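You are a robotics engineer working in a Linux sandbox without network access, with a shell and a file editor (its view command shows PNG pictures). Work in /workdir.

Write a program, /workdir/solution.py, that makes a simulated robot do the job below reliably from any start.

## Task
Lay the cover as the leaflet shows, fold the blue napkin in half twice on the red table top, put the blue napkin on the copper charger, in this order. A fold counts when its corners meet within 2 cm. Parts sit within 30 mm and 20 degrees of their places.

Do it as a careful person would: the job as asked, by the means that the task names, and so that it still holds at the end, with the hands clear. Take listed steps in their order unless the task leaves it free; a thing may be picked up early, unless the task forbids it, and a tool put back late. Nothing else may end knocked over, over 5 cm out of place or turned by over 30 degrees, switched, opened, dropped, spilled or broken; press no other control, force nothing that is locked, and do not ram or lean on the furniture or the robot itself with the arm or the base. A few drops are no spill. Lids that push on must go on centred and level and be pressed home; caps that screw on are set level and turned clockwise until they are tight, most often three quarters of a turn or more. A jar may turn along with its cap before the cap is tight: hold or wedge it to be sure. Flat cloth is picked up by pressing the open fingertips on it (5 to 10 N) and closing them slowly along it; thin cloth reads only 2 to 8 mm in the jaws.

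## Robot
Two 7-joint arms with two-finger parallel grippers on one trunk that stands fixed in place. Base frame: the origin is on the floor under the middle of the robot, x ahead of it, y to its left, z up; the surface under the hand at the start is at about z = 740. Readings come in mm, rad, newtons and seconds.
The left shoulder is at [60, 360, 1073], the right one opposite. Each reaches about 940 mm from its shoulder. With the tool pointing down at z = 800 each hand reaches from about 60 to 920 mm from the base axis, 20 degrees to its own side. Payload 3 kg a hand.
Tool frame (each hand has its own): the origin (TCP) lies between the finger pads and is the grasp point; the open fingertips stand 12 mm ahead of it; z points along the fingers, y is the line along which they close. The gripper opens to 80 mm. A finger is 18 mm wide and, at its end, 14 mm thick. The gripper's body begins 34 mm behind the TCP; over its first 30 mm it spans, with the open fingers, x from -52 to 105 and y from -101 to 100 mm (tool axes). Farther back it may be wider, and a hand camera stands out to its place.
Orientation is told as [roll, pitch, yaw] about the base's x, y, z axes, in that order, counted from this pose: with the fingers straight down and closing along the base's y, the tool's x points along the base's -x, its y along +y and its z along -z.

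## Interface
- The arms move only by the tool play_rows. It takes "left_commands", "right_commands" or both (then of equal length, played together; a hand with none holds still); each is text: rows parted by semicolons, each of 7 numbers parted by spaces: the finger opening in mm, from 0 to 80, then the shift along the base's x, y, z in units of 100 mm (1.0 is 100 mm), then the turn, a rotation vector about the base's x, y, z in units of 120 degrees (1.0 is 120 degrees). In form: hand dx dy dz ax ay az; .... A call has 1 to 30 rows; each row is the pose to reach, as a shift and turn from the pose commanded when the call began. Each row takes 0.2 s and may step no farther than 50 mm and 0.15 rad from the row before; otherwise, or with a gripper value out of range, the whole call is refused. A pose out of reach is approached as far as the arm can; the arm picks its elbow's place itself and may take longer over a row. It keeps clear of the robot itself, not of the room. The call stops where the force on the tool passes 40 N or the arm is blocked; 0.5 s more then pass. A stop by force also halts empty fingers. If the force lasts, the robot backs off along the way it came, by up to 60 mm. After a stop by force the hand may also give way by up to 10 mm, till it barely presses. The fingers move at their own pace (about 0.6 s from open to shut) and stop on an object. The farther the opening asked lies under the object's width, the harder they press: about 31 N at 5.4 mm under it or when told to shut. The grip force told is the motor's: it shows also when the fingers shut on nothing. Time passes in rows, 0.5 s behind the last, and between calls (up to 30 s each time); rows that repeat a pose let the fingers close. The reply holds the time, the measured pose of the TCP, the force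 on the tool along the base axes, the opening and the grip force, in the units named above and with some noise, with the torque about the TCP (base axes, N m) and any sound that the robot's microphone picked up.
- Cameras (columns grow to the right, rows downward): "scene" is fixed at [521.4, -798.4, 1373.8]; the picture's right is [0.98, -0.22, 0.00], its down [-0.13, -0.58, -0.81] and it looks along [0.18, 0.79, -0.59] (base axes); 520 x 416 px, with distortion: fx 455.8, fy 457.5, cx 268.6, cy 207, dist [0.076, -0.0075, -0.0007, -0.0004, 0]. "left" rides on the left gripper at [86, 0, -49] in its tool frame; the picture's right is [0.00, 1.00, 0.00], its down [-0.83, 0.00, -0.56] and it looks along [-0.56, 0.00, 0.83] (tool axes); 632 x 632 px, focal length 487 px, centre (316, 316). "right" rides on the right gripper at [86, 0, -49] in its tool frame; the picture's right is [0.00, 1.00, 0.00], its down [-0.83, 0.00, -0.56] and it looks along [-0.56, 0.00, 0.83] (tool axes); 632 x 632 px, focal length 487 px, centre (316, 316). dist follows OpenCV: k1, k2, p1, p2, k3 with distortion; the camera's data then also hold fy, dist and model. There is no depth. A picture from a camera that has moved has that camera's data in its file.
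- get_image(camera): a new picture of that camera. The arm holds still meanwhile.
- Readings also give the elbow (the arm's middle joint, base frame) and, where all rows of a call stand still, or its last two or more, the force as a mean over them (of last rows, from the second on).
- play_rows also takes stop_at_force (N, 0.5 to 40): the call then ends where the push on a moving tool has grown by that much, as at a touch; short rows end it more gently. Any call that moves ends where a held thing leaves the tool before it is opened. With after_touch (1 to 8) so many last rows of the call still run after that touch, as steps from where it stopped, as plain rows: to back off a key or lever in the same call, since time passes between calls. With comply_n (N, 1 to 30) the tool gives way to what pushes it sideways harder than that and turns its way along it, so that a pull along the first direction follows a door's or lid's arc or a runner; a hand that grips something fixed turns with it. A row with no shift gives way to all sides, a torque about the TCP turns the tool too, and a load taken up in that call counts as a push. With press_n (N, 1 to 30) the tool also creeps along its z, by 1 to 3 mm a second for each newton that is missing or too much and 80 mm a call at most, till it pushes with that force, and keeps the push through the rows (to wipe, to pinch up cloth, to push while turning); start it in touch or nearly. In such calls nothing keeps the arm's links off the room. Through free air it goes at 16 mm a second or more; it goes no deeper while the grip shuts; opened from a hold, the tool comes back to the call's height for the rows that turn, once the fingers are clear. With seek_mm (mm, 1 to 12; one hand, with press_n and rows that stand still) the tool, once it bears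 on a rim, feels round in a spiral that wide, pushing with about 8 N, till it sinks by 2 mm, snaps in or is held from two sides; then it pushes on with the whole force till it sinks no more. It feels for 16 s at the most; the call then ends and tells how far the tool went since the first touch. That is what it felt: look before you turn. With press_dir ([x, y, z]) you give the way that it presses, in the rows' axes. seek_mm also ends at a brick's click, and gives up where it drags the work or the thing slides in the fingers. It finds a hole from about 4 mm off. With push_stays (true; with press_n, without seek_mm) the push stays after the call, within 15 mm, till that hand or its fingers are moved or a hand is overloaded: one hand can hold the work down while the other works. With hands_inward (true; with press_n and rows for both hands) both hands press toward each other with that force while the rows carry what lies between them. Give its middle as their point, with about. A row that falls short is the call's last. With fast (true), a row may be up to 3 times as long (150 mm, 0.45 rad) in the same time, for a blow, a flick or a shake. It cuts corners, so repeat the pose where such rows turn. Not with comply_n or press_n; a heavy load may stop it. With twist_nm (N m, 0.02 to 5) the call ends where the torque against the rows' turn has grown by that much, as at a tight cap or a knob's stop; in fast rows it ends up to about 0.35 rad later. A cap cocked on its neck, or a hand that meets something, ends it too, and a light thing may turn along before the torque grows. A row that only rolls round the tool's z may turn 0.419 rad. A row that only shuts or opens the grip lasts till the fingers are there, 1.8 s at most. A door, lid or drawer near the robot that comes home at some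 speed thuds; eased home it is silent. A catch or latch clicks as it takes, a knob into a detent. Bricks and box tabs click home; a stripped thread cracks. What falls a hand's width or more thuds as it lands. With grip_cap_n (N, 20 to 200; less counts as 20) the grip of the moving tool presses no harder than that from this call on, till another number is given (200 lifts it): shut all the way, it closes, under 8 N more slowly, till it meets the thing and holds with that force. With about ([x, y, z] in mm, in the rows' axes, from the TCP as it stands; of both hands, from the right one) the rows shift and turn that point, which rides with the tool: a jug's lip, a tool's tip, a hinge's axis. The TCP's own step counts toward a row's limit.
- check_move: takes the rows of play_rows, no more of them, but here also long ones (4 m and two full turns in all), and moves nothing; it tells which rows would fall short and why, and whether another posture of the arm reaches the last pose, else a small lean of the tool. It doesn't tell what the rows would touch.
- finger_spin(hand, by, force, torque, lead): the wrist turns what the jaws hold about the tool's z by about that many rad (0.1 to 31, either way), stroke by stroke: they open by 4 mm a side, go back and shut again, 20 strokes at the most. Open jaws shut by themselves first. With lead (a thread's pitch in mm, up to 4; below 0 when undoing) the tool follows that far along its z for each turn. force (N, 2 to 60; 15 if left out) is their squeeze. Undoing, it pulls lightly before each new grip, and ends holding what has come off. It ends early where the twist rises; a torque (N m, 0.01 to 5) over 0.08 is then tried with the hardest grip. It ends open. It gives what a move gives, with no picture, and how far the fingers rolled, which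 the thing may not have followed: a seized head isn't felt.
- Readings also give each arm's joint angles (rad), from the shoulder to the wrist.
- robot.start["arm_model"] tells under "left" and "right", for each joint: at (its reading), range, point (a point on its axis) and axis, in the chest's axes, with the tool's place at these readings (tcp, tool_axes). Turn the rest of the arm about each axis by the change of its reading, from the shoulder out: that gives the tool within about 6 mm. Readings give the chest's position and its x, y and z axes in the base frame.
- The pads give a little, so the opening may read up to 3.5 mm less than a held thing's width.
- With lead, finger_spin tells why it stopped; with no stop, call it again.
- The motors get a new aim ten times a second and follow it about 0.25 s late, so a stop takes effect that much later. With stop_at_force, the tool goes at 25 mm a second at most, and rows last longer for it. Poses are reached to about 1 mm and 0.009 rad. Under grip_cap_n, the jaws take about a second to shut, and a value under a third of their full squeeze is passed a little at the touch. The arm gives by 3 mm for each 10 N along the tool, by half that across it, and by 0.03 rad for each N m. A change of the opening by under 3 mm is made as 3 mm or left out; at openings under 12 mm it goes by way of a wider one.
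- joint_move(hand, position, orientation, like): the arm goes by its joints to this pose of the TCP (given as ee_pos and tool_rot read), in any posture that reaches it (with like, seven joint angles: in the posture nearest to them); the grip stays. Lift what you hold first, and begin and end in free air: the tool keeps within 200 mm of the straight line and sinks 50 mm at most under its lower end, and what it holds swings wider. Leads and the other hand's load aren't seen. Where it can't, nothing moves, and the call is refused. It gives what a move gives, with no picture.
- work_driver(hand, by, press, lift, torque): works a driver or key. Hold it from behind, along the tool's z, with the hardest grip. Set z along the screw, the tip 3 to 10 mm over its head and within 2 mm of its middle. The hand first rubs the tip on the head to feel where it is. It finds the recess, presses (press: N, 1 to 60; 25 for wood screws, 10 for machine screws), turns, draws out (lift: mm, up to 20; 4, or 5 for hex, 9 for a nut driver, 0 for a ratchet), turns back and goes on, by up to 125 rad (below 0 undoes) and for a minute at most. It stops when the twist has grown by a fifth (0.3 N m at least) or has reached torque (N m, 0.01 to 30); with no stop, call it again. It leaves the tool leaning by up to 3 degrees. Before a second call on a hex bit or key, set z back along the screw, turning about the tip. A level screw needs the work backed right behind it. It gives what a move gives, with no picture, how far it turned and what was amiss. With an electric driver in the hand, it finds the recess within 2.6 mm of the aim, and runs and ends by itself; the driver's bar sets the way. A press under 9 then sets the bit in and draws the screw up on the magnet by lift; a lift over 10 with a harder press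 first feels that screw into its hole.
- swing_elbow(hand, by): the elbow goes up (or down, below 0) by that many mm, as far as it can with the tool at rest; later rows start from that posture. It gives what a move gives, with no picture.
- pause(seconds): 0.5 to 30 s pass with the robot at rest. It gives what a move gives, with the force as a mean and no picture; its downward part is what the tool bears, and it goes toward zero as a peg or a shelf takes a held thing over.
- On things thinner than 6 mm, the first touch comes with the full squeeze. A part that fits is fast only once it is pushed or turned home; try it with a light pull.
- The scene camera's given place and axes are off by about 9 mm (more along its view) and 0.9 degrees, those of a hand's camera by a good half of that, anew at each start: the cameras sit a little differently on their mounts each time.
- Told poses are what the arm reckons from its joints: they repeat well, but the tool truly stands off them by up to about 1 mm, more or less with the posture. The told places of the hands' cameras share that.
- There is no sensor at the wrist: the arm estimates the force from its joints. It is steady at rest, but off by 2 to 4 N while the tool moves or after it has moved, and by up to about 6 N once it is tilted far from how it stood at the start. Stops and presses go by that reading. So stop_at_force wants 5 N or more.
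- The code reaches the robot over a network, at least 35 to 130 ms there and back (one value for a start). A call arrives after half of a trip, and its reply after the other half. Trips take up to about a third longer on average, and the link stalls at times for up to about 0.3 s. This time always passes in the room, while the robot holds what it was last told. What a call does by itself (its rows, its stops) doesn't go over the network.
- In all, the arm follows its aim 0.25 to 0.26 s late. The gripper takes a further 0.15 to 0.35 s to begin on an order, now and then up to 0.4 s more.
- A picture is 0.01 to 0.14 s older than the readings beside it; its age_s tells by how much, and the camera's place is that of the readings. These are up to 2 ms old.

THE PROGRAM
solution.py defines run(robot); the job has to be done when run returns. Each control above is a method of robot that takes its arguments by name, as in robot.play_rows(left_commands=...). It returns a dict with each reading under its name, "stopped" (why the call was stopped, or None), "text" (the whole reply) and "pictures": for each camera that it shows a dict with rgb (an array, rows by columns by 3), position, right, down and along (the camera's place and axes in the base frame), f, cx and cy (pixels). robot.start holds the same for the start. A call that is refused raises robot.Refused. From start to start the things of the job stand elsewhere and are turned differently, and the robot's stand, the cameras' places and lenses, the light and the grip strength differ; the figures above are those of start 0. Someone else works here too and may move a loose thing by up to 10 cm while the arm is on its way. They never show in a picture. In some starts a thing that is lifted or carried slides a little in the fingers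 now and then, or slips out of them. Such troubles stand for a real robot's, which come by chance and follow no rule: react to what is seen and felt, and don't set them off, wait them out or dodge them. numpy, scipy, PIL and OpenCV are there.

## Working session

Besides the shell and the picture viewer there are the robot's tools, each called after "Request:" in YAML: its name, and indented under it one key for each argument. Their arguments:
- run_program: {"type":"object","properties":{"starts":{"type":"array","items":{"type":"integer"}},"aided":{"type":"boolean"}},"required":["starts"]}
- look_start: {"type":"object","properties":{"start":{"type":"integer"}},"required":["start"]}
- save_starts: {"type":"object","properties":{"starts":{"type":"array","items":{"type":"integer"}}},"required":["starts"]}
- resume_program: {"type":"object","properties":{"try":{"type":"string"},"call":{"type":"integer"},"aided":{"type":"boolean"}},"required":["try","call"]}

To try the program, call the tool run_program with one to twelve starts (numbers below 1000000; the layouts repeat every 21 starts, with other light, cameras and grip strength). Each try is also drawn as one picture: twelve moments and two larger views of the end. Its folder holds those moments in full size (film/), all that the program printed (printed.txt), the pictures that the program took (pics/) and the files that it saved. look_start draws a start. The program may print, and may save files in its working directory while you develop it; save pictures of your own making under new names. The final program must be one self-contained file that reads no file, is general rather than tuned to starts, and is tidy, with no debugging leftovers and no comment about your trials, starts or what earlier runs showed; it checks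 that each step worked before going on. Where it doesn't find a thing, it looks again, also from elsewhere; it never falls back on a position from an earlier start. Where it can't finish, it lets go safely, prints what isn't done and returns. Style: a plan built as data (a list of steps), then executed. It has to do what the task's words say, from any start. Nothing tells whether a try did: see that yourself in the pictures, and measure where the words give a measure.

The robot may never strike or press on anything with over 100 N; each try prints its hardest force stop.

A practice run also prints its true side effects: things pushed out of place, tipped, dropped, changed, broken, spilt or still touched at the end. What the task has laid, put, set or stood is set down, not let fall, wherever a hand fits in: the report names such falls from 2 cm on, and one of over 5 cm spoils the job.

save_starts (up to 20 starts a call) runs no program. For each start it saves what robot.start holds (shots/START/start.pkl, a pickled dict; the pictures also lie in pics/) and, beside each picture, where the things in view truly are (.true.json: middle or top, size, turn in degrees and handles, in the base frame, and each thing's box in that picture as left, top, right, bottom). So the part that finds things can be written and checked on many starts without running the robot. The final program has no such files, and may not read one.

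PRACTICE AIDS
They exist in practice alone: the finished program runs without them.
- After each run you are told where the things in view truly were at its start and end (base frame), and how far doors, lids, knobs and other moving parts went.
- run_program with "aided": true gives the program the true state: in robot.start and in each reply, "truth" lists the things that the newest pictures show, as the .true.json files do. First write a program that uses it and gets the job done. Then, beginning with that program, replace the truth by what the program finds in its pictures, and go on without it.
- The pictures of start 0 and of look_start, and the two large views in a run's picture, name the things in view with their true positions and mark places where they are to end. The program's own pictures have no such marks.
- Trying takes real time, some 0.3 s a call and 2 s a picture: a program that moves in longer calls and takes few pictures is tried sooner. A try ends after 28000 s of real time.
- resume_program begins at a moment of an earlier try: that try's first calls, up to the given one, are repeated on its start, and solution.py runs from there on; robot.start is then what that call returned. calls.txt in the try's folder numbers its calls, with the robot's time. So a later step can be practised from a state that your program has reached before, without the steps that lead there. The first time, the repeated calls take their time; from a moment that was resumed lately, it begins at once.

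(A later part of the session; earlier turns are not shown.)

```bash
cd /workdir; cat dev/p1_motion.py dev/p2_view.py
```

```text
import contextlib
import functools
import itertools
import math
from collections import Counter, namedtuple

import cv2
import numpy as np
from scipy import ndimage, optimize
from scipy.spatial.transform import Rotation

# ---------------------------------------------------------------- the robot

HANDS = ("left", "right")
OTHER = {"left": "right", "right": "left"}
SIDE = {"left": 1.0, "right": -1.0}
TABLE_Z = 740.0
TIP = 12.0                      # the fingertips stand this far ahead of the TCP
TOUCH_Z = TABLE_Z + TIP         # TCP height at which they meet the table
ARM_REACH = 712.0               # shoulder to wrist centre, a little short of stretched
WRIST_BACK, WRIST_SIDE = 207.0, 88.0
FINGERS_DOWN = np.diag([-1.0, 1.0, -1.0])
CAMERA_AT = np.array([86.0, 0.0, -49.0])
CAMERA_LEAN = 34.2
PLAIN_POSTURE = [0.0, -0.4, 0.0, 2.6, 0.0, 0.9, 0.0]


class Trouble(Exception):
    """A step went wrong in a way that another attempt may mend."""


def heading(deg):
    return np.array([math.cos(math.radians(deg)), math.sin(math.radians(deg))])


def bearing(v):
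    return math.degrees(math.atan2(v[1], v[0]))


def wrap(deg, period=360.0):
    return (deg + period / 2) % period - period / 2


def length(v):
    return float(np.linalg.norm(v))


def pose(xy, z, yaw=0.0, pitch=0.0, roll=0.0):
    """A tool pose: x, y, z in mm, then roll, pitch, yaw in degrees."""
    return np.array([xy[0], xy[1], z, roll, pitch, yaw], float)


def raised(p, dz):
    return p + [0, 0, dz, 0, 0, 0]


def at_height(p, z):
    return raised(p, z - p[2])


def turn_of(p):
    return Rotation.from_euler("xyz", p[3:], degrees=True)


def tool_axes(p):
    (sr, sp, sy), (cr, cp, cy) = np.sin(np.radians(p[3:])), np.cos(np.radians(p[3:]))
    turn = np.array([[cy * cp, cy * sp * sr - sy * cr, cy * sp * cr + sy * sr],
                     [sy * cp, sy * sp * sr + cy * cr, sy * sp * cr - cy * sr],
                     [-sp, cp * sr, cp * cr]])
    return turn @ FINGERS_DOWN


def shoulder(hand):
    return np.array([60.0, 360.0 * SIDE[hand], 1073.0])


def wrist_twist(hand, p):
    """The tool's yaw against the arm's own direction, counted the way the wrist turns farther."""
    twist = -SIDE[hand] * (p[5] - bearing(p[:2] - shoulder(hand)[:2]))
    return 45.0 + wrap(twist - 45.0)


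def unwound(hand, p):
    """The same pose, its yaw written so that blends stay inside the wrist's range."""
    q = p.copy()
    q[5] = bearing(p[:2] - shoulder(hand)[:2]) - SIDE[hand] * wrist_twist(hand, p)
    return q


def stretch(hand, p):
    """Distance from the shoulder to the wrist centre at this tool pose."""
    along = tool_axes(p)[:, 2]
    v = p[:3] - WRIST_BACK * along - shoulder(hand)
    axial = v @ along
    return math.hypot(axial, length(v - axial * along) - WRIST_SIDE)


def reachable(hand, p):
    return stretch(hand, p) <= ARM_REACH and -105.0 <= wrist_twist(hand, p) <= 198.0


def drawn_in(hand, poses):
    """The path through these poses in short legs, bent toward the shoulder where it would leave the reach."""
    path = [poses[0]]
    for a, b in zip(poses, poses[1:]):
        legs = math.ceil(max(length((b - a)[:3]) / 40.0, np.abs(b - a)[3:].sum() / 7.5))
        for p in np.linspace(a, b, legs + 1)[1:]:
            while stretch(hand, p) > ARM_REACH + 1.0:
                p[:2] += 2.0 * heading(bearing(shoulder(hand)[:2] - p[:2]))
            path.append(p)
    return path


def viewpoint(target, distance, yaw, pitch):
    """The tool pose from which its camera looks at a point from that far."""
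    p = pose((0, 0), 0, yaw, pitch)
    axes = tool_axes(p)
    lean = math.radians(CAMERA_LEAN)
    sight = axes @ [-math.sin(lean), 0.0, math.cos(lean)]
    p[:3] = np.asarray(target, float) - distance * sight - axes @ CAMERA_AT
    return p


class Arms:
    """Absolute tool paths on top of the robot's relative rows."""

    def __init__(self, robot):
        self.robot = robot
        self.reply = robot.start
        self.aim = {h: self.measured(h) for h in HANDS}
        self.opening = {h: min(80.0, self.width(h)) for h in HANDS}
        self.pressed = set()        # hands whose aim a press has shifted

    def measured(self, hand):
        angles = np.degrees(self.reply[hand + "_tool_rot"])
        return unwound(hand, np.concatenate([self.reply[hand + "_ee_pos"], angles]))

    def width(self, hand):
        return self.reply[hand + "_width"]

    def force(self, hand):
        return np.array(self.reply[hand + "_wrist_force"])

    def arrived(self, hand, p, within=2.0):
        here = self.measured(hand)
        turn = math.degrees((turn_of(here) * turn_of(p).inv()).magnitude())
        return length(here[:3] - p[:3]) <= within and turn <= within / 2

    def play(self, paths, openings=None, **options):
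        """Plays one pose a row for each hand, with one opening or one a row; returns why it stopped, if it did."""
        rows = max(len(path) for path in paths.values())
        openings = {hand: np.broadcast_to((openings or {}).get(hand, self.opening[hand]), rows) for hand in paths}
        for first in range(0, rows, 30):
            commands = {}
            for hand, path in paths.items():
                part = list(zip(openings[hand], list(path) + [path[-1]] * rows))[first:first + 30]
                commands[hand + "_commands"] = "; ".join(self.row(hand, *row) for row in part)
                self.opening[hand], self.aim[hand] = part[-1][0], part[-1][1].copy()
            self.reply = self.robot.play_rows(**commands, **options)
            stopped = self.reply["stopped"]
            if "out of reach" in self.reply["text"] or not ("press_n" in options or all(
                    self.arrived(hand, self.aim[hand], 9.0) for hand in paths)):
                stopped = stopped or "fell short"
            for hand in paths:
                if stopped or "press_n" in options or hand in self.pressed:
                    self.aim[hand] = self.measured(hand)
            self.pressed = self.pressed | set(paths) if "press_n" in options else self.pressed - set(paths)
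            if stopped:
                return stopped
        return None

    def can_play(self, paths):
        """Whether the arms, from their present postures, can follow these rows."""
        commands = {hand + "_commands": "; ".join(self.row(hand, self.opening[hand], p) for p in path[:30])
                    for hand, path in paths.items()}
        return "fall short" not in self.robot.check_move(**commands)["text"]

    def row(self, hand, opening, p):
        shift = (p[:3] - self.aim[hand][:3]) / 100.0
        turn = (turn_of(p) * turn_of(self.aim[hand]).inv()).as_rotvec() / math.radians(120.0)
        return " ".join("%.5f" % v for v in (opening, *shift, *turn))

    def paths(self, *goals, step=45.0):
        """Rows through a series of {hand: pose}, the hands keeping pace with each other."""
        here = {hand: self.aim[hand] for goal in goals for hand in goal}
        paths = {hand: [] for hand in here}
        for goal in goals:
            there = {h: unwound(h, goal[h]) if h in goal else here[h] for h in here}
            rows = max(math.ceil(max(length((there[h] - here[h])[:3]) / step,
                                     np.abs(there[h] - here[h])[3:].sum() / 8.0, 1.0)) for h in here)
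            for hand in here:
                paths[hand] += list(np.linspace(here[hand], there[hand], rows + 1)[1:])
            here = there
        return paths

    def move(self, hand, *poses, opening=None, step=45.0, **options):
        openings = None if opening is None else {hand: opening}
        return self.play(self.paths(*({hand: p} for p in poses), step=step), openings, **options)

    def grip(self, hand, opening, rows=1, **options):
        return self.play({hand: [self.aim[hand]] * rows}, {hand: opening}, **options)

    def wound_up(self, hand):
        return np.abs(self.reply[hand + "_joint angles"][:5:2]).max() > 0.6

    def swing_to(self, hand, p):
        """Goes to a pose by the joints, into a plain posture."""
        with contextlib.suppress(self.robot.Refused):
            self.reply = self.robot.joint_move(hand=hand, position=p[:3].tolist(), like=PLAIN_POSTURE,
                                               orientation=np.radians(wrap(p[3:])).tolist())
            self.aim[hand] = self.measured(hand)

    def raise_elbow(self, hand):
        """Brings up an elbow that has swung out sideways, where it would run the shoulder into its stop."""
        if abs(self.reply[hand + "_joint angles"][2]) > 0.6:
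            with contextlib.suppress(self.robot.Refused):
                self.reply = self.robot.swing_elbow(hand=hand, by=200)

    def picture(self, camera):
        return self.robot.get_image(camera=camera)["pictures"][camera]


# ---------------------------------------------------------------- pictures

CHARGER_RADIUS, CHARGER_RIM_Z, CHARGER_WELL_Z = 150.0, 754.5, 745.0
NO_MOUNT_ERROR = np.zeros(6)


class View:
    """A hand camera's picture, with the correction found for that camera's mount."""

    def __init__(self, picture, mount=NO_MOUNT_ERROR):
        self.told_at = np.array(picture["position"], float)
        told = np.array([picture["right"], picture["down"], picture["along"]], float).T
        self.told_axes = Rotation.from_matrix(told).as_matrix()
        self.f, self.centre = picture["f"], np.array([picture["cx"], picture["cy"]]) - 0.5
        self.rgb = cv2.GaussianBlur(picture["rgb"].astype(np.float32), (0, 0), 0.8)
        red, green, blue = np.moveaxis(self.rgb + 4.0, 2, 0)
        self.green = np.log(green / red)        # the table is far below 0, white is 0
        self.blue = np.log(blue / green)        # gold is below 0, blue things above
        self.light = self.rgb.mean(axis=2)
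        self.shape = self.light.shape
        self.remount(mount)

    def remount(self, mount):
        self.at = self.told_at + self.told_axes @ mount[:3]
        self.axes = self.told_axes @ Rotation.from_rotvec(mount[3:], degrees=True).as_matrix()
        return self

    def project(self, points):
        local = (np.asarray(points, float) - self.at) @ self.axes
        return self.centre + self.f * local[..., :2] / np.maximum(local[..., 2:], 1.0)

    def rays(self, pixels):
        flat = (np.asarray(pixels, float) - self.centre) / self.f
        return np.concatenate([flat, np.ones_like(flat[..., :1])], axis=-1) @ self.axes.T

    def ground(self, pixels, z):
        """Where these pixels' rays meet the level plane at that height."""
        rays = self.rays(pixels)
        return self.at[:2] + rays[..., :2] * (z - self.at[2]) / np.minimum(rays[..., 2:], -0.02)

    def clear(self, pixels, margin=4):
        """Whether pixels lie in the picture and off the two corners that the open fingers fill."""
        height, width = self.shape
        u, v = pixels[..., 0], pixels[..., 1]
        inside = (u >= margin) & (u < width - margin) & (v >= margin) & (v < height - margin)
        return inside & ((v < 0.70 * height) | (np.abs(u - width / 2) < 0.23 * width))

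    def sample(self, image, pixels):
        return ndimage.map_coordinates(image, [pixels[..., 1], pixels[..., 0]], order=1, mode="nearest")

    def off_table(self):
        return (self.green > -0.26) | (self.blue < -0.14) | (self.blue > 0.12)

    def copper(self):
        return (self.blue < -0.17) & (self.green > -0.55) & (self.green < 0.0)


def with_z(xy, z):
    xy = np.asarray(xy, float)
    return np.concatenate([xy, np.full_like(xy[..., :1], z)], axis=-1)


def circle(centre, radius, count=24):
    angles = np.linspace(0, 2 * math.pi, count, endpoint=False)
    return np.asarray(centre)[:2] + radius * np.stack([np.cos(angles), np.sin(angles)], axis=1)


def blobs(mask, least):
    """Outlines of a mask's connected parts of at least that many pixels, the largest first."""
    outlines, _ = cv2.findContours(mask.astype(np.uint8), cv2.RETR_EXTERNAL, cv2.CHAIN_APPROX_NONE)
    outlines = [o[:, 0] for o in outlines if cv2.contourArea(o) >= least]
    return sorted(outlines, key=cv2.contourArea, reverse=True)


def morph(mask, operation, size):
    kernel = cv2.getStructuringElement(cv2.MORPH_ELLIPSE, (size, size))
    return cv2.morphologyEx(mask.astype(np.uint8), operation, kernel) > 0


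def find_charger(view):
    """The charger's middle and pixels on its rim, or None."""
    for outline in blobs(morph(view.copper(), cv2.MORPH_OPEN, 5), 8000)[:2]:
        points = view.ground(outline[view.clear(outline)], CHARGER_RIM_Z)
        if len(points) < 200:
            continue
        inside = view.ground(outline.mean(axis=0), CHARGER_RIM_Z)
        fit = optimize.least_squares(lambda c: np.linalg.norm(points - c, axis=1) - CHARGER_RADIUS,
                                     inside, loss="cauchy", f_scale=4.0)
        rim = rim_pixels(view, fit.x)
        if len(rim) >= 50 and np.median(np.abs(fit.fun)) < 6.0:
            return fit.x, rim
    return None


def rim_pixels(view, centre):
    """Sub-pixel points where the copper gives way to the table, sought along radii."""
    radii = np.arange(CHARGER_RADIUS - 14, CHARGER_RADIUS + 18, 0.25)
    spokes = view.project(with_z(np.stack([circle(centre, r, 180) for r in radii], axis=1), CHARGER_RIM_Z))
    spokes = spokes[view.clear(spokes).all(axis=1)]
    found = []
    for spoke, green, covered in zip(spokes, view.sample(view.rgb[..., 1], spokes),
                                     view.sample(view.off_table().astype(float), spokes)):
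        if covered[:8].min() < 0.5 or covered[-24:].max() > 0.5:
            continue
        last = np.flatnonzero(covered > 0.5)[-1]
        near = np.arange(max(last - 12, 1), last + 12)
        found.append(spoke[near[np.argmax(green[near - 1] - green[near + 1])]])
    return np.array(found).reshape(-1, 2)


def fit_mount(sightings, centre):
    """The mount error that makes several views of the rim agree; also the rim's middle and misfit."""
    prior = np.array([5.0, 5.0, 5.0, 0.5, 0.5, 0.5])

    def misfit(x):
        errors = [np.linalg.norm(view.remount(x[:6]).ground(rim, CHARGER_RIM_Z) - x[6:], axis=1) - CHARGER_RADIUS
                  for view, rim in sightings]
        return np.concatenate(errors + [2.0 * x[:6] / prior])

    fit = optimize.least_squares(misfit, np.concatenate([NO_MOUNT_ERROR, centre]), loss="soft_l1", f_scale=1.0)
    return fit.x[:6], fit.x[6:], float(np.median(np.abs(fit.fun[:-6])))


class Chart:
    """A view redrawn from straight above on a level plane, a pixel to the mm: rows x, columns y."""

    def __init__(self, view, z, low=None, high=None):
        if low is None:
            height, width = view.shape
            seen = view.ground([[0, 0], [width, 0], [0, height], [width, height]], z)
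            low = np.maximum(seen.min(axis=0), (330, -800))
            high = np.minimum(seen.max(axis=0), (1060, 800))
        self.view, self.z, self.origin = view, z, np.floor(low)
        size = np.maximum(np.ceil(high) - self.origin, 80).astype(int)
        self.points = self.origin + np.moveaxis(np.indices(size), 0, 2)
        self.pixels = view.project(with_z(self.points, z)).astype(np.float32)
        steep = np.linalg.norm(self.points - view.at[:2], axis=2) < 1.9 * (view.at[2] - z)
        self.seen = view.clear(self.pixels) & steep

    def draw(self, image):
        return cv2.remap(image.astype(np.float32), self.pixels, None, cv2.INTER_LINEAR,
                         borderMode=cv2.BORDER_REPLICATE)

    def mask(self, mask):
        return (self.draw(mask) > 0.5) & self.seen

    def place(self, outline):
        """Base coordinates of an outline's (column, row) points."""
        return self.origin + np.asarray(outline, float)[..., ::-1]

    def value(self, image, xy):
        where = np.moveaxis(np.asarray(xy, float) - self.origin, -1, 0)
        return ndimage.map_coordinates(np.asarray(image, np.float32), where, order=1, mode="constant")
```

```bash
cd /workdir; cat dev/p7_cloth.py; sed -n 1,300p dev/p8_napkin.py
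```

```text
# ---------------------------------------------------------------- seeing the napkin
# From here on, points are in the table's frame: mm in from its near edge, mm left of the charger's middle.

NAPKIN = 333.0
HALF = NAPKIN / 2
CLOTH_Z = TABLE_Z + 3.0
Corner = namedtuple("Corner", "at inward angle legs shading")
# The box round an outline: its corners (near left, near right, far right, far left), how far the
# cloth falls short of each, and the share of the box that it fills.
Sheet = namedtuple("Sheet", "corners depth width turn missing fill")


def framed(points, turn):
    """Points in a frame that is turned by that many degrees."""
    return np.asarray(points) @ np.array([heading(turn), heading(turn + 90)]).T


class Shape:
    """The napkin's outline as one view shows it."""

    def __init__(self, view, table, z=CLOTH_Z):
        self.table, self.chart = table, Chart(view, z)
        cloth, blueness = self.chart.mask(cloth_mask(view)), self.chart.draw(view.green + view.blue)
        if cloth.any():
            cloth &= blueness > 0.45 * np.percentile(blueness[cloth], 75)
        self.mask = morph(morph(cloth, cv2.MORPH_CLOSE, 5), cv2.MORPH_OPEN, 3)
        outlines = blobs(self.mask, 2500)
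        if not outlines:
            raise Trouble("the napkin is not to be seen")
        self.area = cv2.contourArea(outlines[0])
        points = table.local(ndimage.gaussian_filter1d(self.chart.place(outlines[0]), 1.0, axis=0, mode="wrap"))
        if cv2.contourArea(points.astype(np.float32), oriented=True) > 0:
            points = points[::-1]
        closed = np.vstack([points, points[:1]])
        run = np.concatenate([[0], np.cumsum(np.linalg.norm(np.diff(closed, axis=0), axis=1))])
        # A point to the mm, clockwise from above; the real ones are not at the border of the view.
        self.outline = np.stack([np.interp(np.arange(0, run[-1], 1.0), run, c) for c in closed.T], axis=1)
        self.real = self.value(morph(self.chart.seen, cv2.MORPH_ERODE, 9), self.outline) > 0.5
        self.middle = (self.outline.min(axis=0) + self.outline.max(axis=0)) / 2

    def value(self, image, points):
        return self.chart.value(image, self.table.base(points))

    def distance(self, point):
        return np.linalg.norm(self.outline - point, axis=1).min()

    def nearest(self, point):
        return int(np.linalg.norm(self.outline - point, axis=1).argmin())

    def inside(self, points, depth):
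        """For each point, the nearest one that lies so far inside the outline, or as far as any does."""
        room = ndimage.distance_transform_edt(self.mask)
        inner = self.table.local(self.chart.points[room >= min(depth, room.max())])
        return [inner[np.linalg.norm(inner - point, axis=1).argmin()] for point in points]

    def is_smooth(self):
        """Whether no edge or sharp wrinkle shows well inside the outline."""
        slope = ndimage.gaussian_gradient_magnitude(np.log(self.chart.draw(self.chart.view.light) + 4), 1.2)
        return (slope[morph(self.mask, cv2.MORPH_ERODE, 37)] > 0.025).sum() < 300

    def leg(self, start, way):
        """The straight run of the outline that leaves a point: its length, a point on it, its direction."""
        best = None
        for count in (16, 22, 30, 40, 55, 75):
            run = (start + way * np.arange(count)) % len(self.outline)
            points = self.outline[run[4:]]
            middle = points.mean(axis=0)
            along, across = np.linalg.svd(points - middle, full_matrices=False)[2]
            if not self.real[run].all() or np.abs((points - middle) @ across).max() > 1.3:
                break
            best = count, middle, along * np.sign(along @ (points[-1] - points[0]))
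        return best

    def corners(self):
        """Points where two straight runs of the outline meet at roughly a right angle, clockwise."""
        ahead, behind = (np.roll(self.outline, k, axis=0) - self.outline for k in (-14, 14))
        sharp = (ahead * behind).sum(axis=1) / np.linalg.norm(ahead, axis=1) / np.linalg.norm(behind, axis=1)
        peaks = (sharp == ndimage.maximum_filter1d(sharp, 21, mode="wrap")) & (sharp > -0.62)
        light, found = np.log(self.chart.draw(self.chart.view.light) + 4), []
        for i in np.flatnonzero(peaks):
            legs = [self.leg(i, way) for way in (1, -1)]
            if not all(legs):
                continue
            (_, a, u), (_, b, v) = legs
            angle = wrap(bearing(u) - bearing(v))
            if not 62 < angle < 115:
                continue
            at = a + u * np.linalg.solve(np.stack([u, -v], axis=1), b - a)[0]
            inside = np.array([at + s * u + t * v for s in range(4, 30, 2) for t in range(4, 34 - s, 2)])
            if length(at - self.outline[i]) < 6 and self.value(self.mask, inside).mean() > 0.9:
                found.append(Corner(at, bearing(u + v), angle, sorted(leg[0] for leg in legs),
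                                    float(self.value(light, inside).std())))
        return found

    def hems(self):
        """Long straight runs of the outline that leave a corner: the corner, their other end, and the heading
        from them into the napkin."""
        for corner, way in itertools.product(self.corners(), (1, -1)):
            run = np.roll(self.outline, -self.nearest(corner.at), axis=0)[::way][:400] - corner.at
            straight = [k for k in range(200, len(run), 3) if np.abs(framed(run[:k], bearing(run[k]))[:, 1]).max() < 8]
            if straight and length(run[straight[-1]]) < NAPKIN + 15:
                end = run[straight[-1] - 6]
                yield corner, corner.at + end, bearing(end) - 90 * way

    def sheet(self):
        turn = wrap(cv2.minAreaRect(self.outline.astype(np.float32))[2], 90)
        points, corners, missing = framed(self.outline, turn), [], []
        for signs in ((-1, 1), (-1, -1), (1, -1), (1, 1)):
            out = points * signs
            near = out[np.linalg.norm(out - out[out.sum(axis=1).argmax()], axis=1) < 45]
            corners.append(near.max(axis=0) * signs)
            missing.append(np.linalg.norm(near - near.max(axis=0), axis=1).min())
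        corners = np.array(corners)
        depth, width = (corners[2:, 0] - corners[1::-1, 0]).mean(), (corners[::3, 1] - corners[1:3, 1]).mean()
        return Sheet(framed(corners, -turn), depth, width, turn, missing, self.area / max(depth * width, 1.0))

    def end_corner(self, expected, ahead, outward):
        """A corner near that point, of an end from which the napkin runs in one direction, with its side
        facing the other. The side is read where it lies on the table."""
        axes = np.array([heading(ahead), heading(outward)])
        points = (self.outline[self.real] - expected) @ axes.T
        points = points[(np.abs(points) < (80, 45)).all(axis=1)]
        if len(points) > 60:
            end = np.percentile(points[points[:, 1] > points[:, 1].max() - 40, 0], 8)
            station = max(end + 17, 15 - expected[0]) if axes[0, 0] > 0.7 else end + 17
            flank = points[np.abs(points[:, 0] - station) < 12, 1]
            rim = points[np.abs(points[:, 1] - flank.max(initial=-math.inf) + 20) < 10, 0]
            if len(flank) > 15 and len(rim) > 15:
                return expected + np.array([np.percentile(rim, 25), np.percentile(flank, 75)]) @ axes
        raise Trouble("the napkin's corner is not where it should be")


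def is_clean(corner):
    """Whether a corner lies flat and open enough to be pinched."""
    return corner.legs[0] >= 30 and corner.legs[1] >= 40 and abs(corner.angle - 90) < 17 and corner.shading < 0.07


def has_size(sheet, depth, width):
    """Whether the napkin lies as a whole rectangle of that size. Layers that miss each other make it larger."""
    return (abs(sheet.depth / depth - 1) < 0.05 and abs(sheet.width / width - 1) < 0.05
            and max(sheet.missing) < 17 and 0.92 < sheet.fill < 1.06)


def lies_open(sheet):
    """Whether the napkin can be lifted by its near edge. A wave or a turned far corner hangs itself out."""
    return (NAPKIN - 50 < sheet.depth < NAPKIN + 14 and abs(length(sheet.corners[0] - sheet.corners[1]) - NAPKIN) < 16
            and max(sheet.missing[:2]) < 12 and 0.85 < sheet.fill < 1.15 and abs(sheet.turn) < 12)


# ---------------------------------------------------------------- two hands at the cloth

LANE = 226.0            # the napkin is worked on left of this line, clear of the cover
SCOOP_LEAN = 30.0
FIRM = 1.15             # the jaws read at least this much on a pinch that will hold
# Pinches of a hem: opening, distance from the hem, distance from the other edge.
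PINCHES = ((30, 24, 14), (40, 30, 20), (30, 24, 18), (36, 28, 14))
Hold = namedtuple("Hold", "at yaw")


class Undone(Trouble):
    """The napkin does not lie as the step before left it."""


def abreast(middle, gap, across=90.0):
    """Points for the left and the right hand on a line of that heading."""
    return np.asarray(middle, float) + np.outer((0.5, -0.5), gap * heading(across))


def splay_for(points):
    """Hands that are close together tilt outward by this much, to keep the wrists apart."""
    gap = length(points[0] - points[1])
    return np.interp(gap, (95, 125), (20, 16)) if 10 < gap < HALF + 10 else 0.0


class Hands:
    """Ways to move, take and let go of cloth. Poses are told by where the shut fingertips are."""

    def __init__(self, place):
        self.place, self.arms, self.table = place, place.arms, place.table
        self.empty = {}

    def tip(self, hand, at, z, yaw, lean=0.0, opening=0.0, splay=0.0):
        """With an opening, it is the lower finger whose tip is there. The hand tilts toward its camera by the
        splay, and otherwise only near the end of its reach."""
        poses = []
        for pitch in sorted([-splay, *range(-24, 31, 2)], key=lambda pitch: abs(pitch + splay)):
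            p = unwound(hand, pose(self.table.base(at), z, yaw + self.table.ahead, pitch, SIDE[hand] * lean))
            p[:3] += tool_axes(p) @ (0.0, SIDE[hand] * opening / 2, -TIP)
            poses.append(p)
        return min(poses, key=lambda p: max(stretch(hand, p), ARM_REACH - 2))

    def pair(self, points, z, lean=0.0, opening=0.0, wider=0.0):
        """Both hands on the line through two points, cameras outward; with a lean they point ahead of it."""
        across, splay = bearing(points[0] - points[1]), splay_for(points) + wider
        return {hand: self.tip(hand, at, z, across + turn, lean, opening, splay)
                for hand, at, turn in zip(HANDS, points, (180, 0))}

    def where(self, hand):
        return self.table.local(carried(np.array([0.0, 0.0, TIP]), self.arms.aim[hand])[:2])

    def points(self):
        return np.array([self.where(hand) for hand in HANDS])

    def shifted(self, shift, dz, hands=HANDS):
        move = np.array([*(self.table.base(shift) - self.table.base((0, 0))), dz, 0, 0, 0])
        return {hand: self.arms.aim[hand] + move for hand in hands}

    def go(self, *goals, step=30.0, opening=None, **options):
        paths = self.arms.paths(*goals, step=step)
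        stopped = self.arms.play(paths, None if opening is None else dict.fromkeys(paths, opening), **options)
        if stopped:
            raise Trouble("the hands did not get there (%s)" % stopped)

    def stay(self, hands, openings, **options):
        self.arms.play({hand: [self.arms.aim[hand]] * len(openings) for hand in hands},
                       dict.fromkeys(hands, openings), **options)

    def gather(self, points, z, opening):
        """Brings the empty hands side by side over two points."""
        goal = self.pair(points, z)
        if not all(self.arms.arrived(hand, goal[hand], 100.0) for hand in HANDS):
            wide = abreast(points.mean(axis=0) + (0, 40), max(length(points[0] - points[1]) + 80, 320),
                           bearing(points[0] - points[1]))
            self.rise(TRAVEL_Z)
            self.go(self.pair(wide, max(z, TRAVEL_Z)), step=45.0, opening=opening)
        self.go(goal, opening=opening)

    def zero(self):
        """Notes what the jaws read when they shut on nothing."""
        if not self.empty:
            self.stay(HANDS, [0.0] * 3)
            self.empty = {hand: self.arms.width(hand) for hand in HANDS}

    def holds(self, hand, thickness=0.55):
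        return self.arms.opening[hand] == 0 and self.arms.width(hand) > self.empty.get(hand, 0.5) + thickness

    def check_hold(self, hands=HANDS):
        for hand in hands:
            if not self.holds(hand):
                raise Trouble("the napkin is not in the %s hand" % hand)

    def carry(self, *goals, step=25.0):
        self.go(*goals, step=step)
        self.check_hold(goals[-1])

    def drag(self, start, *goals):
        """Presses shut fingertips on the cloth and draws it along."""
        self.go(start, step=20.0, opening=0.0)
        self.stay(start, [0.0] * 3, press_n=6.0)
        self.go(*({h: at_height(p, self.arms.aim[h][2]) for h, p in goal.items()} for goal in goals),
                step=10.0, press_n=6.0)
        self.go(self.shifted((0, 0), 50, start))

    def on_cloth(self, hand, hold):
        return self.tip(hand, hold.at, TABLE_Z + 5 + self.table.charger_height(self.table.base(hold.at)), hold.yaw)

    def first_hold(self, hand, holds, swings=(0, -20, 20, -40, 40, -60, 60)):
        """The first of these holds that the hand can take, turned as little as may be; or None."""
        heights = self.table.heights(8.0, cloth_height=0.0)
        for hold, swing in itertools.product(holds, swings):
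            hold = Hold(hold.at, hold.yaw + swing)
            p = self.on_cloth(hand, hold)
            if hold.at[0] > 26 and reachable(hand, p) and hand_fits(heights, p, 40.0):
                return hold
        return None

    def take(self, hand, hold):
        if not (hold and any(self.pinch(hand, hold, opening) for opening in (32, 44))):
            raise Trouble("the %s hand did not get hold of the napkin" % hand)

    def pinch(self, hand, hold, opening):
        """Gathers the cloth between two fingertips and lifts it a little; returns whether it came firmly."""
        p = self.on_cloth(hand, hold)
        self.place.go(hand, *self.place.way_to(hand, raised(p, 45)), opening=opening)
        self.arms.move(hand, p, step=20.0)
        self.stay([hand], [opening] * 4, press_n=7.0)
        self.stay([hand], [*np.arange(opening - 10, 10, -10), 0.0], press_n=7.0)
        if self.holds(hand, FIRM):
            self.arms.move(hand, raised(p, 45))
            if self.holds(hand, FIRM):
                return True
            self.arms.move(hand, raised(p, 4), step=15.0)
        self.stay([hand], [opening + 10] * 3)
        self.arms.move(hand, raised(p, 45))
        return False

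    def tauten(self):
        """Moves the hands apart till the held edge pulls at them, and eases it again; returns their distance."""
        points = self.points()
        across = heading(bearing(points[0] - points[1]))

        def widen(mm):
            self.arms.play({hand: [self.shifted(SIDE[hand] * mm / 2 * across, 0)[hand]] * 3 for hand in HANDS})
            self.check_hold()
            return (self.arms.force("right") - self.arms.force("left"))[:2] @ across / 2

        widen(-10)
        slack = widen(4)
        while length(np.subtract(*self.points())) < 1.42 * NAPKIN:
            if widen(4) > slack + 3.5:
                widen(-6)
                return length(np.subtract(*self.points()))
        raise Trouble("the napkin's edge does not come taut")

    def scoop(self, points, thickest):
        """Takes an end that overhangs the table by its faces, at two points of its rim:
        the lower fingers rise under it and stay there."""
        if points[:, 0].max() > -8:
            raise Trouble("the napkin's end does not stand out over the table's edge")
        splay = min(splay_for(points), 14.5)

        def stance(inward, up, opening=80.0):
            return {hand: self.tip(hand, (min(end + inward, -clearance + 2 * (up > 0)), side), TABLE_Z + up,
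                                   -90 * SIDE[hand], SCOOP_LEAN, opening, splay)
                    for hand, (end, side) in zip(HANDS, points)}

        for clearance in (4.0, 6.5, 9.0):
            self.go(stance(-2, 35), opening=80.0)
            way = [stance(*at) for at in ((-4, -10), (-2, -26), (6, -26), (6, -12), (8, -2), (40, 8))]
            if not self.arms.play(self.arms.paths(*way, step=8.0), stop_at_force=15.0):
                break
            self.go(self.shifted((-25, 0), -5))
        else:
            raise Trouble("the fingers do not get under the napkin's end")
        openings = [*np.arange(74.0, 11, -6), 0.0]
        closing = [stance(40, 8, max(opening, 4.0)) for opening in openings]
        self.arms.play({hand: [goal[hand] for goal in closing] for hand in HANDS}, dict.fromkeys(HANDS, openings))
        self.check_hold()
        if any(self.holds(hand, thickest) for hand in HANDS):
            raise Undone("the napkin's end is bent over in the fingers")

    def rise(self, z, hands=HANDS, step=45.0):
        """Goes up to that height, and inward where the reach ends."""
        here = self.arms.aim
        self.arms.play(self.arms.paths({hand: drawn_in(hand, [here[hand], at_height(here[hand], max(here[hand][2], z))])[-1]
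                                        for hand in hands}, step=step))

    def let_go(self, away, hands=HANDS):
        """Opens and leaves in that direction, which lays the held end flat."""
        self.stay(hands, [22.0] * 2)
        self.arms.play(self.arms.paths(self.shifted(30 * heading(away), 25, hands), step=12.0))
        self.rise(TRAVEL_Z, hands, step=15.0)

    def open_wide(self, away):
        """Opens, so that the held end falls flat in that direction, makes room for it, and rises."""
        self.go(self.shifted((0, 0), 0), opening=20.0)
        self.go(self.shifted((0, 0), 4), opening=64.0)
        self.arms.play(self.arms.paths(self.shifted(12 * heading(away), 2), step=6.0))
        self.rise(TRAVEL_Z, step=12.0)

    def put_down(self):
        """Lays whatever cloth is held on the free part of the table, and takes the hands off it."""
        holders = [hand for hand in HANDS if self.holds(hand)]
        if holders:
            gap = length(np.subtract(*self.points())) if len(holders) == 2 else 0.0
            height = np.clip(max(self.arms.aim[hand][2] for hand in holders), 950 if gap else 1090, 1100)
            self.rise(height, holders, step=25.0)
            with contextlib.suppress(Trouble):
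                self.place.rest(*(hand for hand in HANDS if hand not in holders))
            for depth, z in ((40, height), (90, 890), (230, 780)):
                goal = self.pair(abreast((depth, LANE + max(gap / 2 + 30, 130)), max(gap, 1.0)), z)
                self.arms.play(self.arms.paths({hand: goal[hand] for hand in holders}, step=25.0))
            self.let_go(0, holders)
        self.rise(TRAVEL_Z)


# ---------------------------------------------------------------- spreading, folding and serving the napkin

OVERHANG = 18.0         # so far an end stands out over the table's edge to be taken by its faces
# A hanging end brushes the table sideways, so that it trails: way to the left, its height if it hung free, lean.
TOUCHING_DOWN = ((-45, 13, 0), (0, 1, 4), (40, -8, 8), (80, -28, 11), (120, -56, 12), (108, -73, 0))
# The fingertips' way onto the charger: ahead of and left of its middle, height over its well, lean.
SERVING = ((-30, 100, 190, 24), (88, 3, 190, 32), (88, 3, 148, 32), (48, 3, 130, 32),
           (-7, 3, 80, 30), (-42, 3, 35, 27), (-54, 3, 19, 24))


class Napkin:
    def __init__(self, place):
        self.place, self.arms, self.table = place, place.arms, place.table
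        self.hands = Hands(place)
        self.middle = np.array([130.0, LANE + HALF])
        self.area, self.stalls = 0.0, 0     # of its outline, and how often in a row spreading has not enlarged it
        self.open_side = None       # the way in which four loose edges of the folded napkin face

    def release(self):
        self.hands.put_down()
        self.place.withdraw()

    def shape(self, hand, z=CLOTH_Z):
        return Shape(self.place.view(hand), self.table, z)

    def look(self, hand="left", z=CLOTH_Z):
        """The whole napkin, looked for all over the table if it is not where it was."""
        elsewhere = sorted((self.table.local(self.table.from_charger(*point)) for point in SEARCH),
                           key=lambda at: length(at - self.middle))
        for at in [self.middle, *elsewhere]:
            for distance in (500, 540, 600):
                view = self.place.look_at(self.table.base(at + (45, 0)), distance, hand, pitches=(22, 12, 0, -12))
                try:
                    shape = view and Shape(view, self.table, z)
                except Trouble:
                    break
                if shape:
                    at = self.middle = shape.middle
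                    if shape.real.all():
                        self.table.note_cloth(shape.outline)
                        return shape
        raise Trouble("the napkin is not to be seen")

    def expect(self, depth, width, hand="left", z=CLOTH_Z):
        shape = self.look(hand, z)
        sheet = shape.sheet()
        if not has_size(sheet, depth, width):
            raise Undone("the napkin measures %.0f by %.0f mm, not %.0f by %.0f" % (sheet.depth, sheet.width, depth, width))
        if depth == width and not shape.is_smooth():
            raise Undone("the napkin's top layers do not lie flat")
        return sheet

    def expect_open(self):
        sheet = self.look().sheet()
        if not lies_open(sheet):
            raise Undone("the napkin does not lie open")
        return sheet

    def corners_near(self, hand, at, yaw):
        """A close view's corners, the one nearest that point first."""
        target = with_z(self.table.base(at), CLOTH_Z)
        views = (unwound(hand, viewpoint(target, 230, yaw + self.table.ahead, pitch)) for pitch in (10, 0, -12, -22))
        p = next((p for p in views if reachable(hand, p)), None)
        if p is None:
            return []
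        self.place.go(hand, *self.place.way_to(hand, p), opening=80.0)
        return sorted(self.shape(hand).corners(), key=lambda corner: length(corner.at - at))

    def take_corner(self, hand, corner):
        """Pinches up the hem that runs from a corner toward the other hand's corner."""
        for opening, from_hem, from_side in PINCHES:
            seen = self.corners_near(hand, corner.at, corner.inward + 30 * SIDE[hand])
            if not seen or length(seen[0].at - corner.at) > 65:
                break
            corner = seen[0]
            hem, side = corner.inward + 45 * SIDE[hand], corner.inward - 45 * SIDE[hand]
            hold = self.hands.first_hold(hand, [Hold(corner.at + from_hem * heading(side) + from_side * heading(hem), hem)])
            if hold and self.hands.pinch(hand, hold, opening):
                return
        raise Trouble("the %s hand did not get the napkin's corner" % hand)
```

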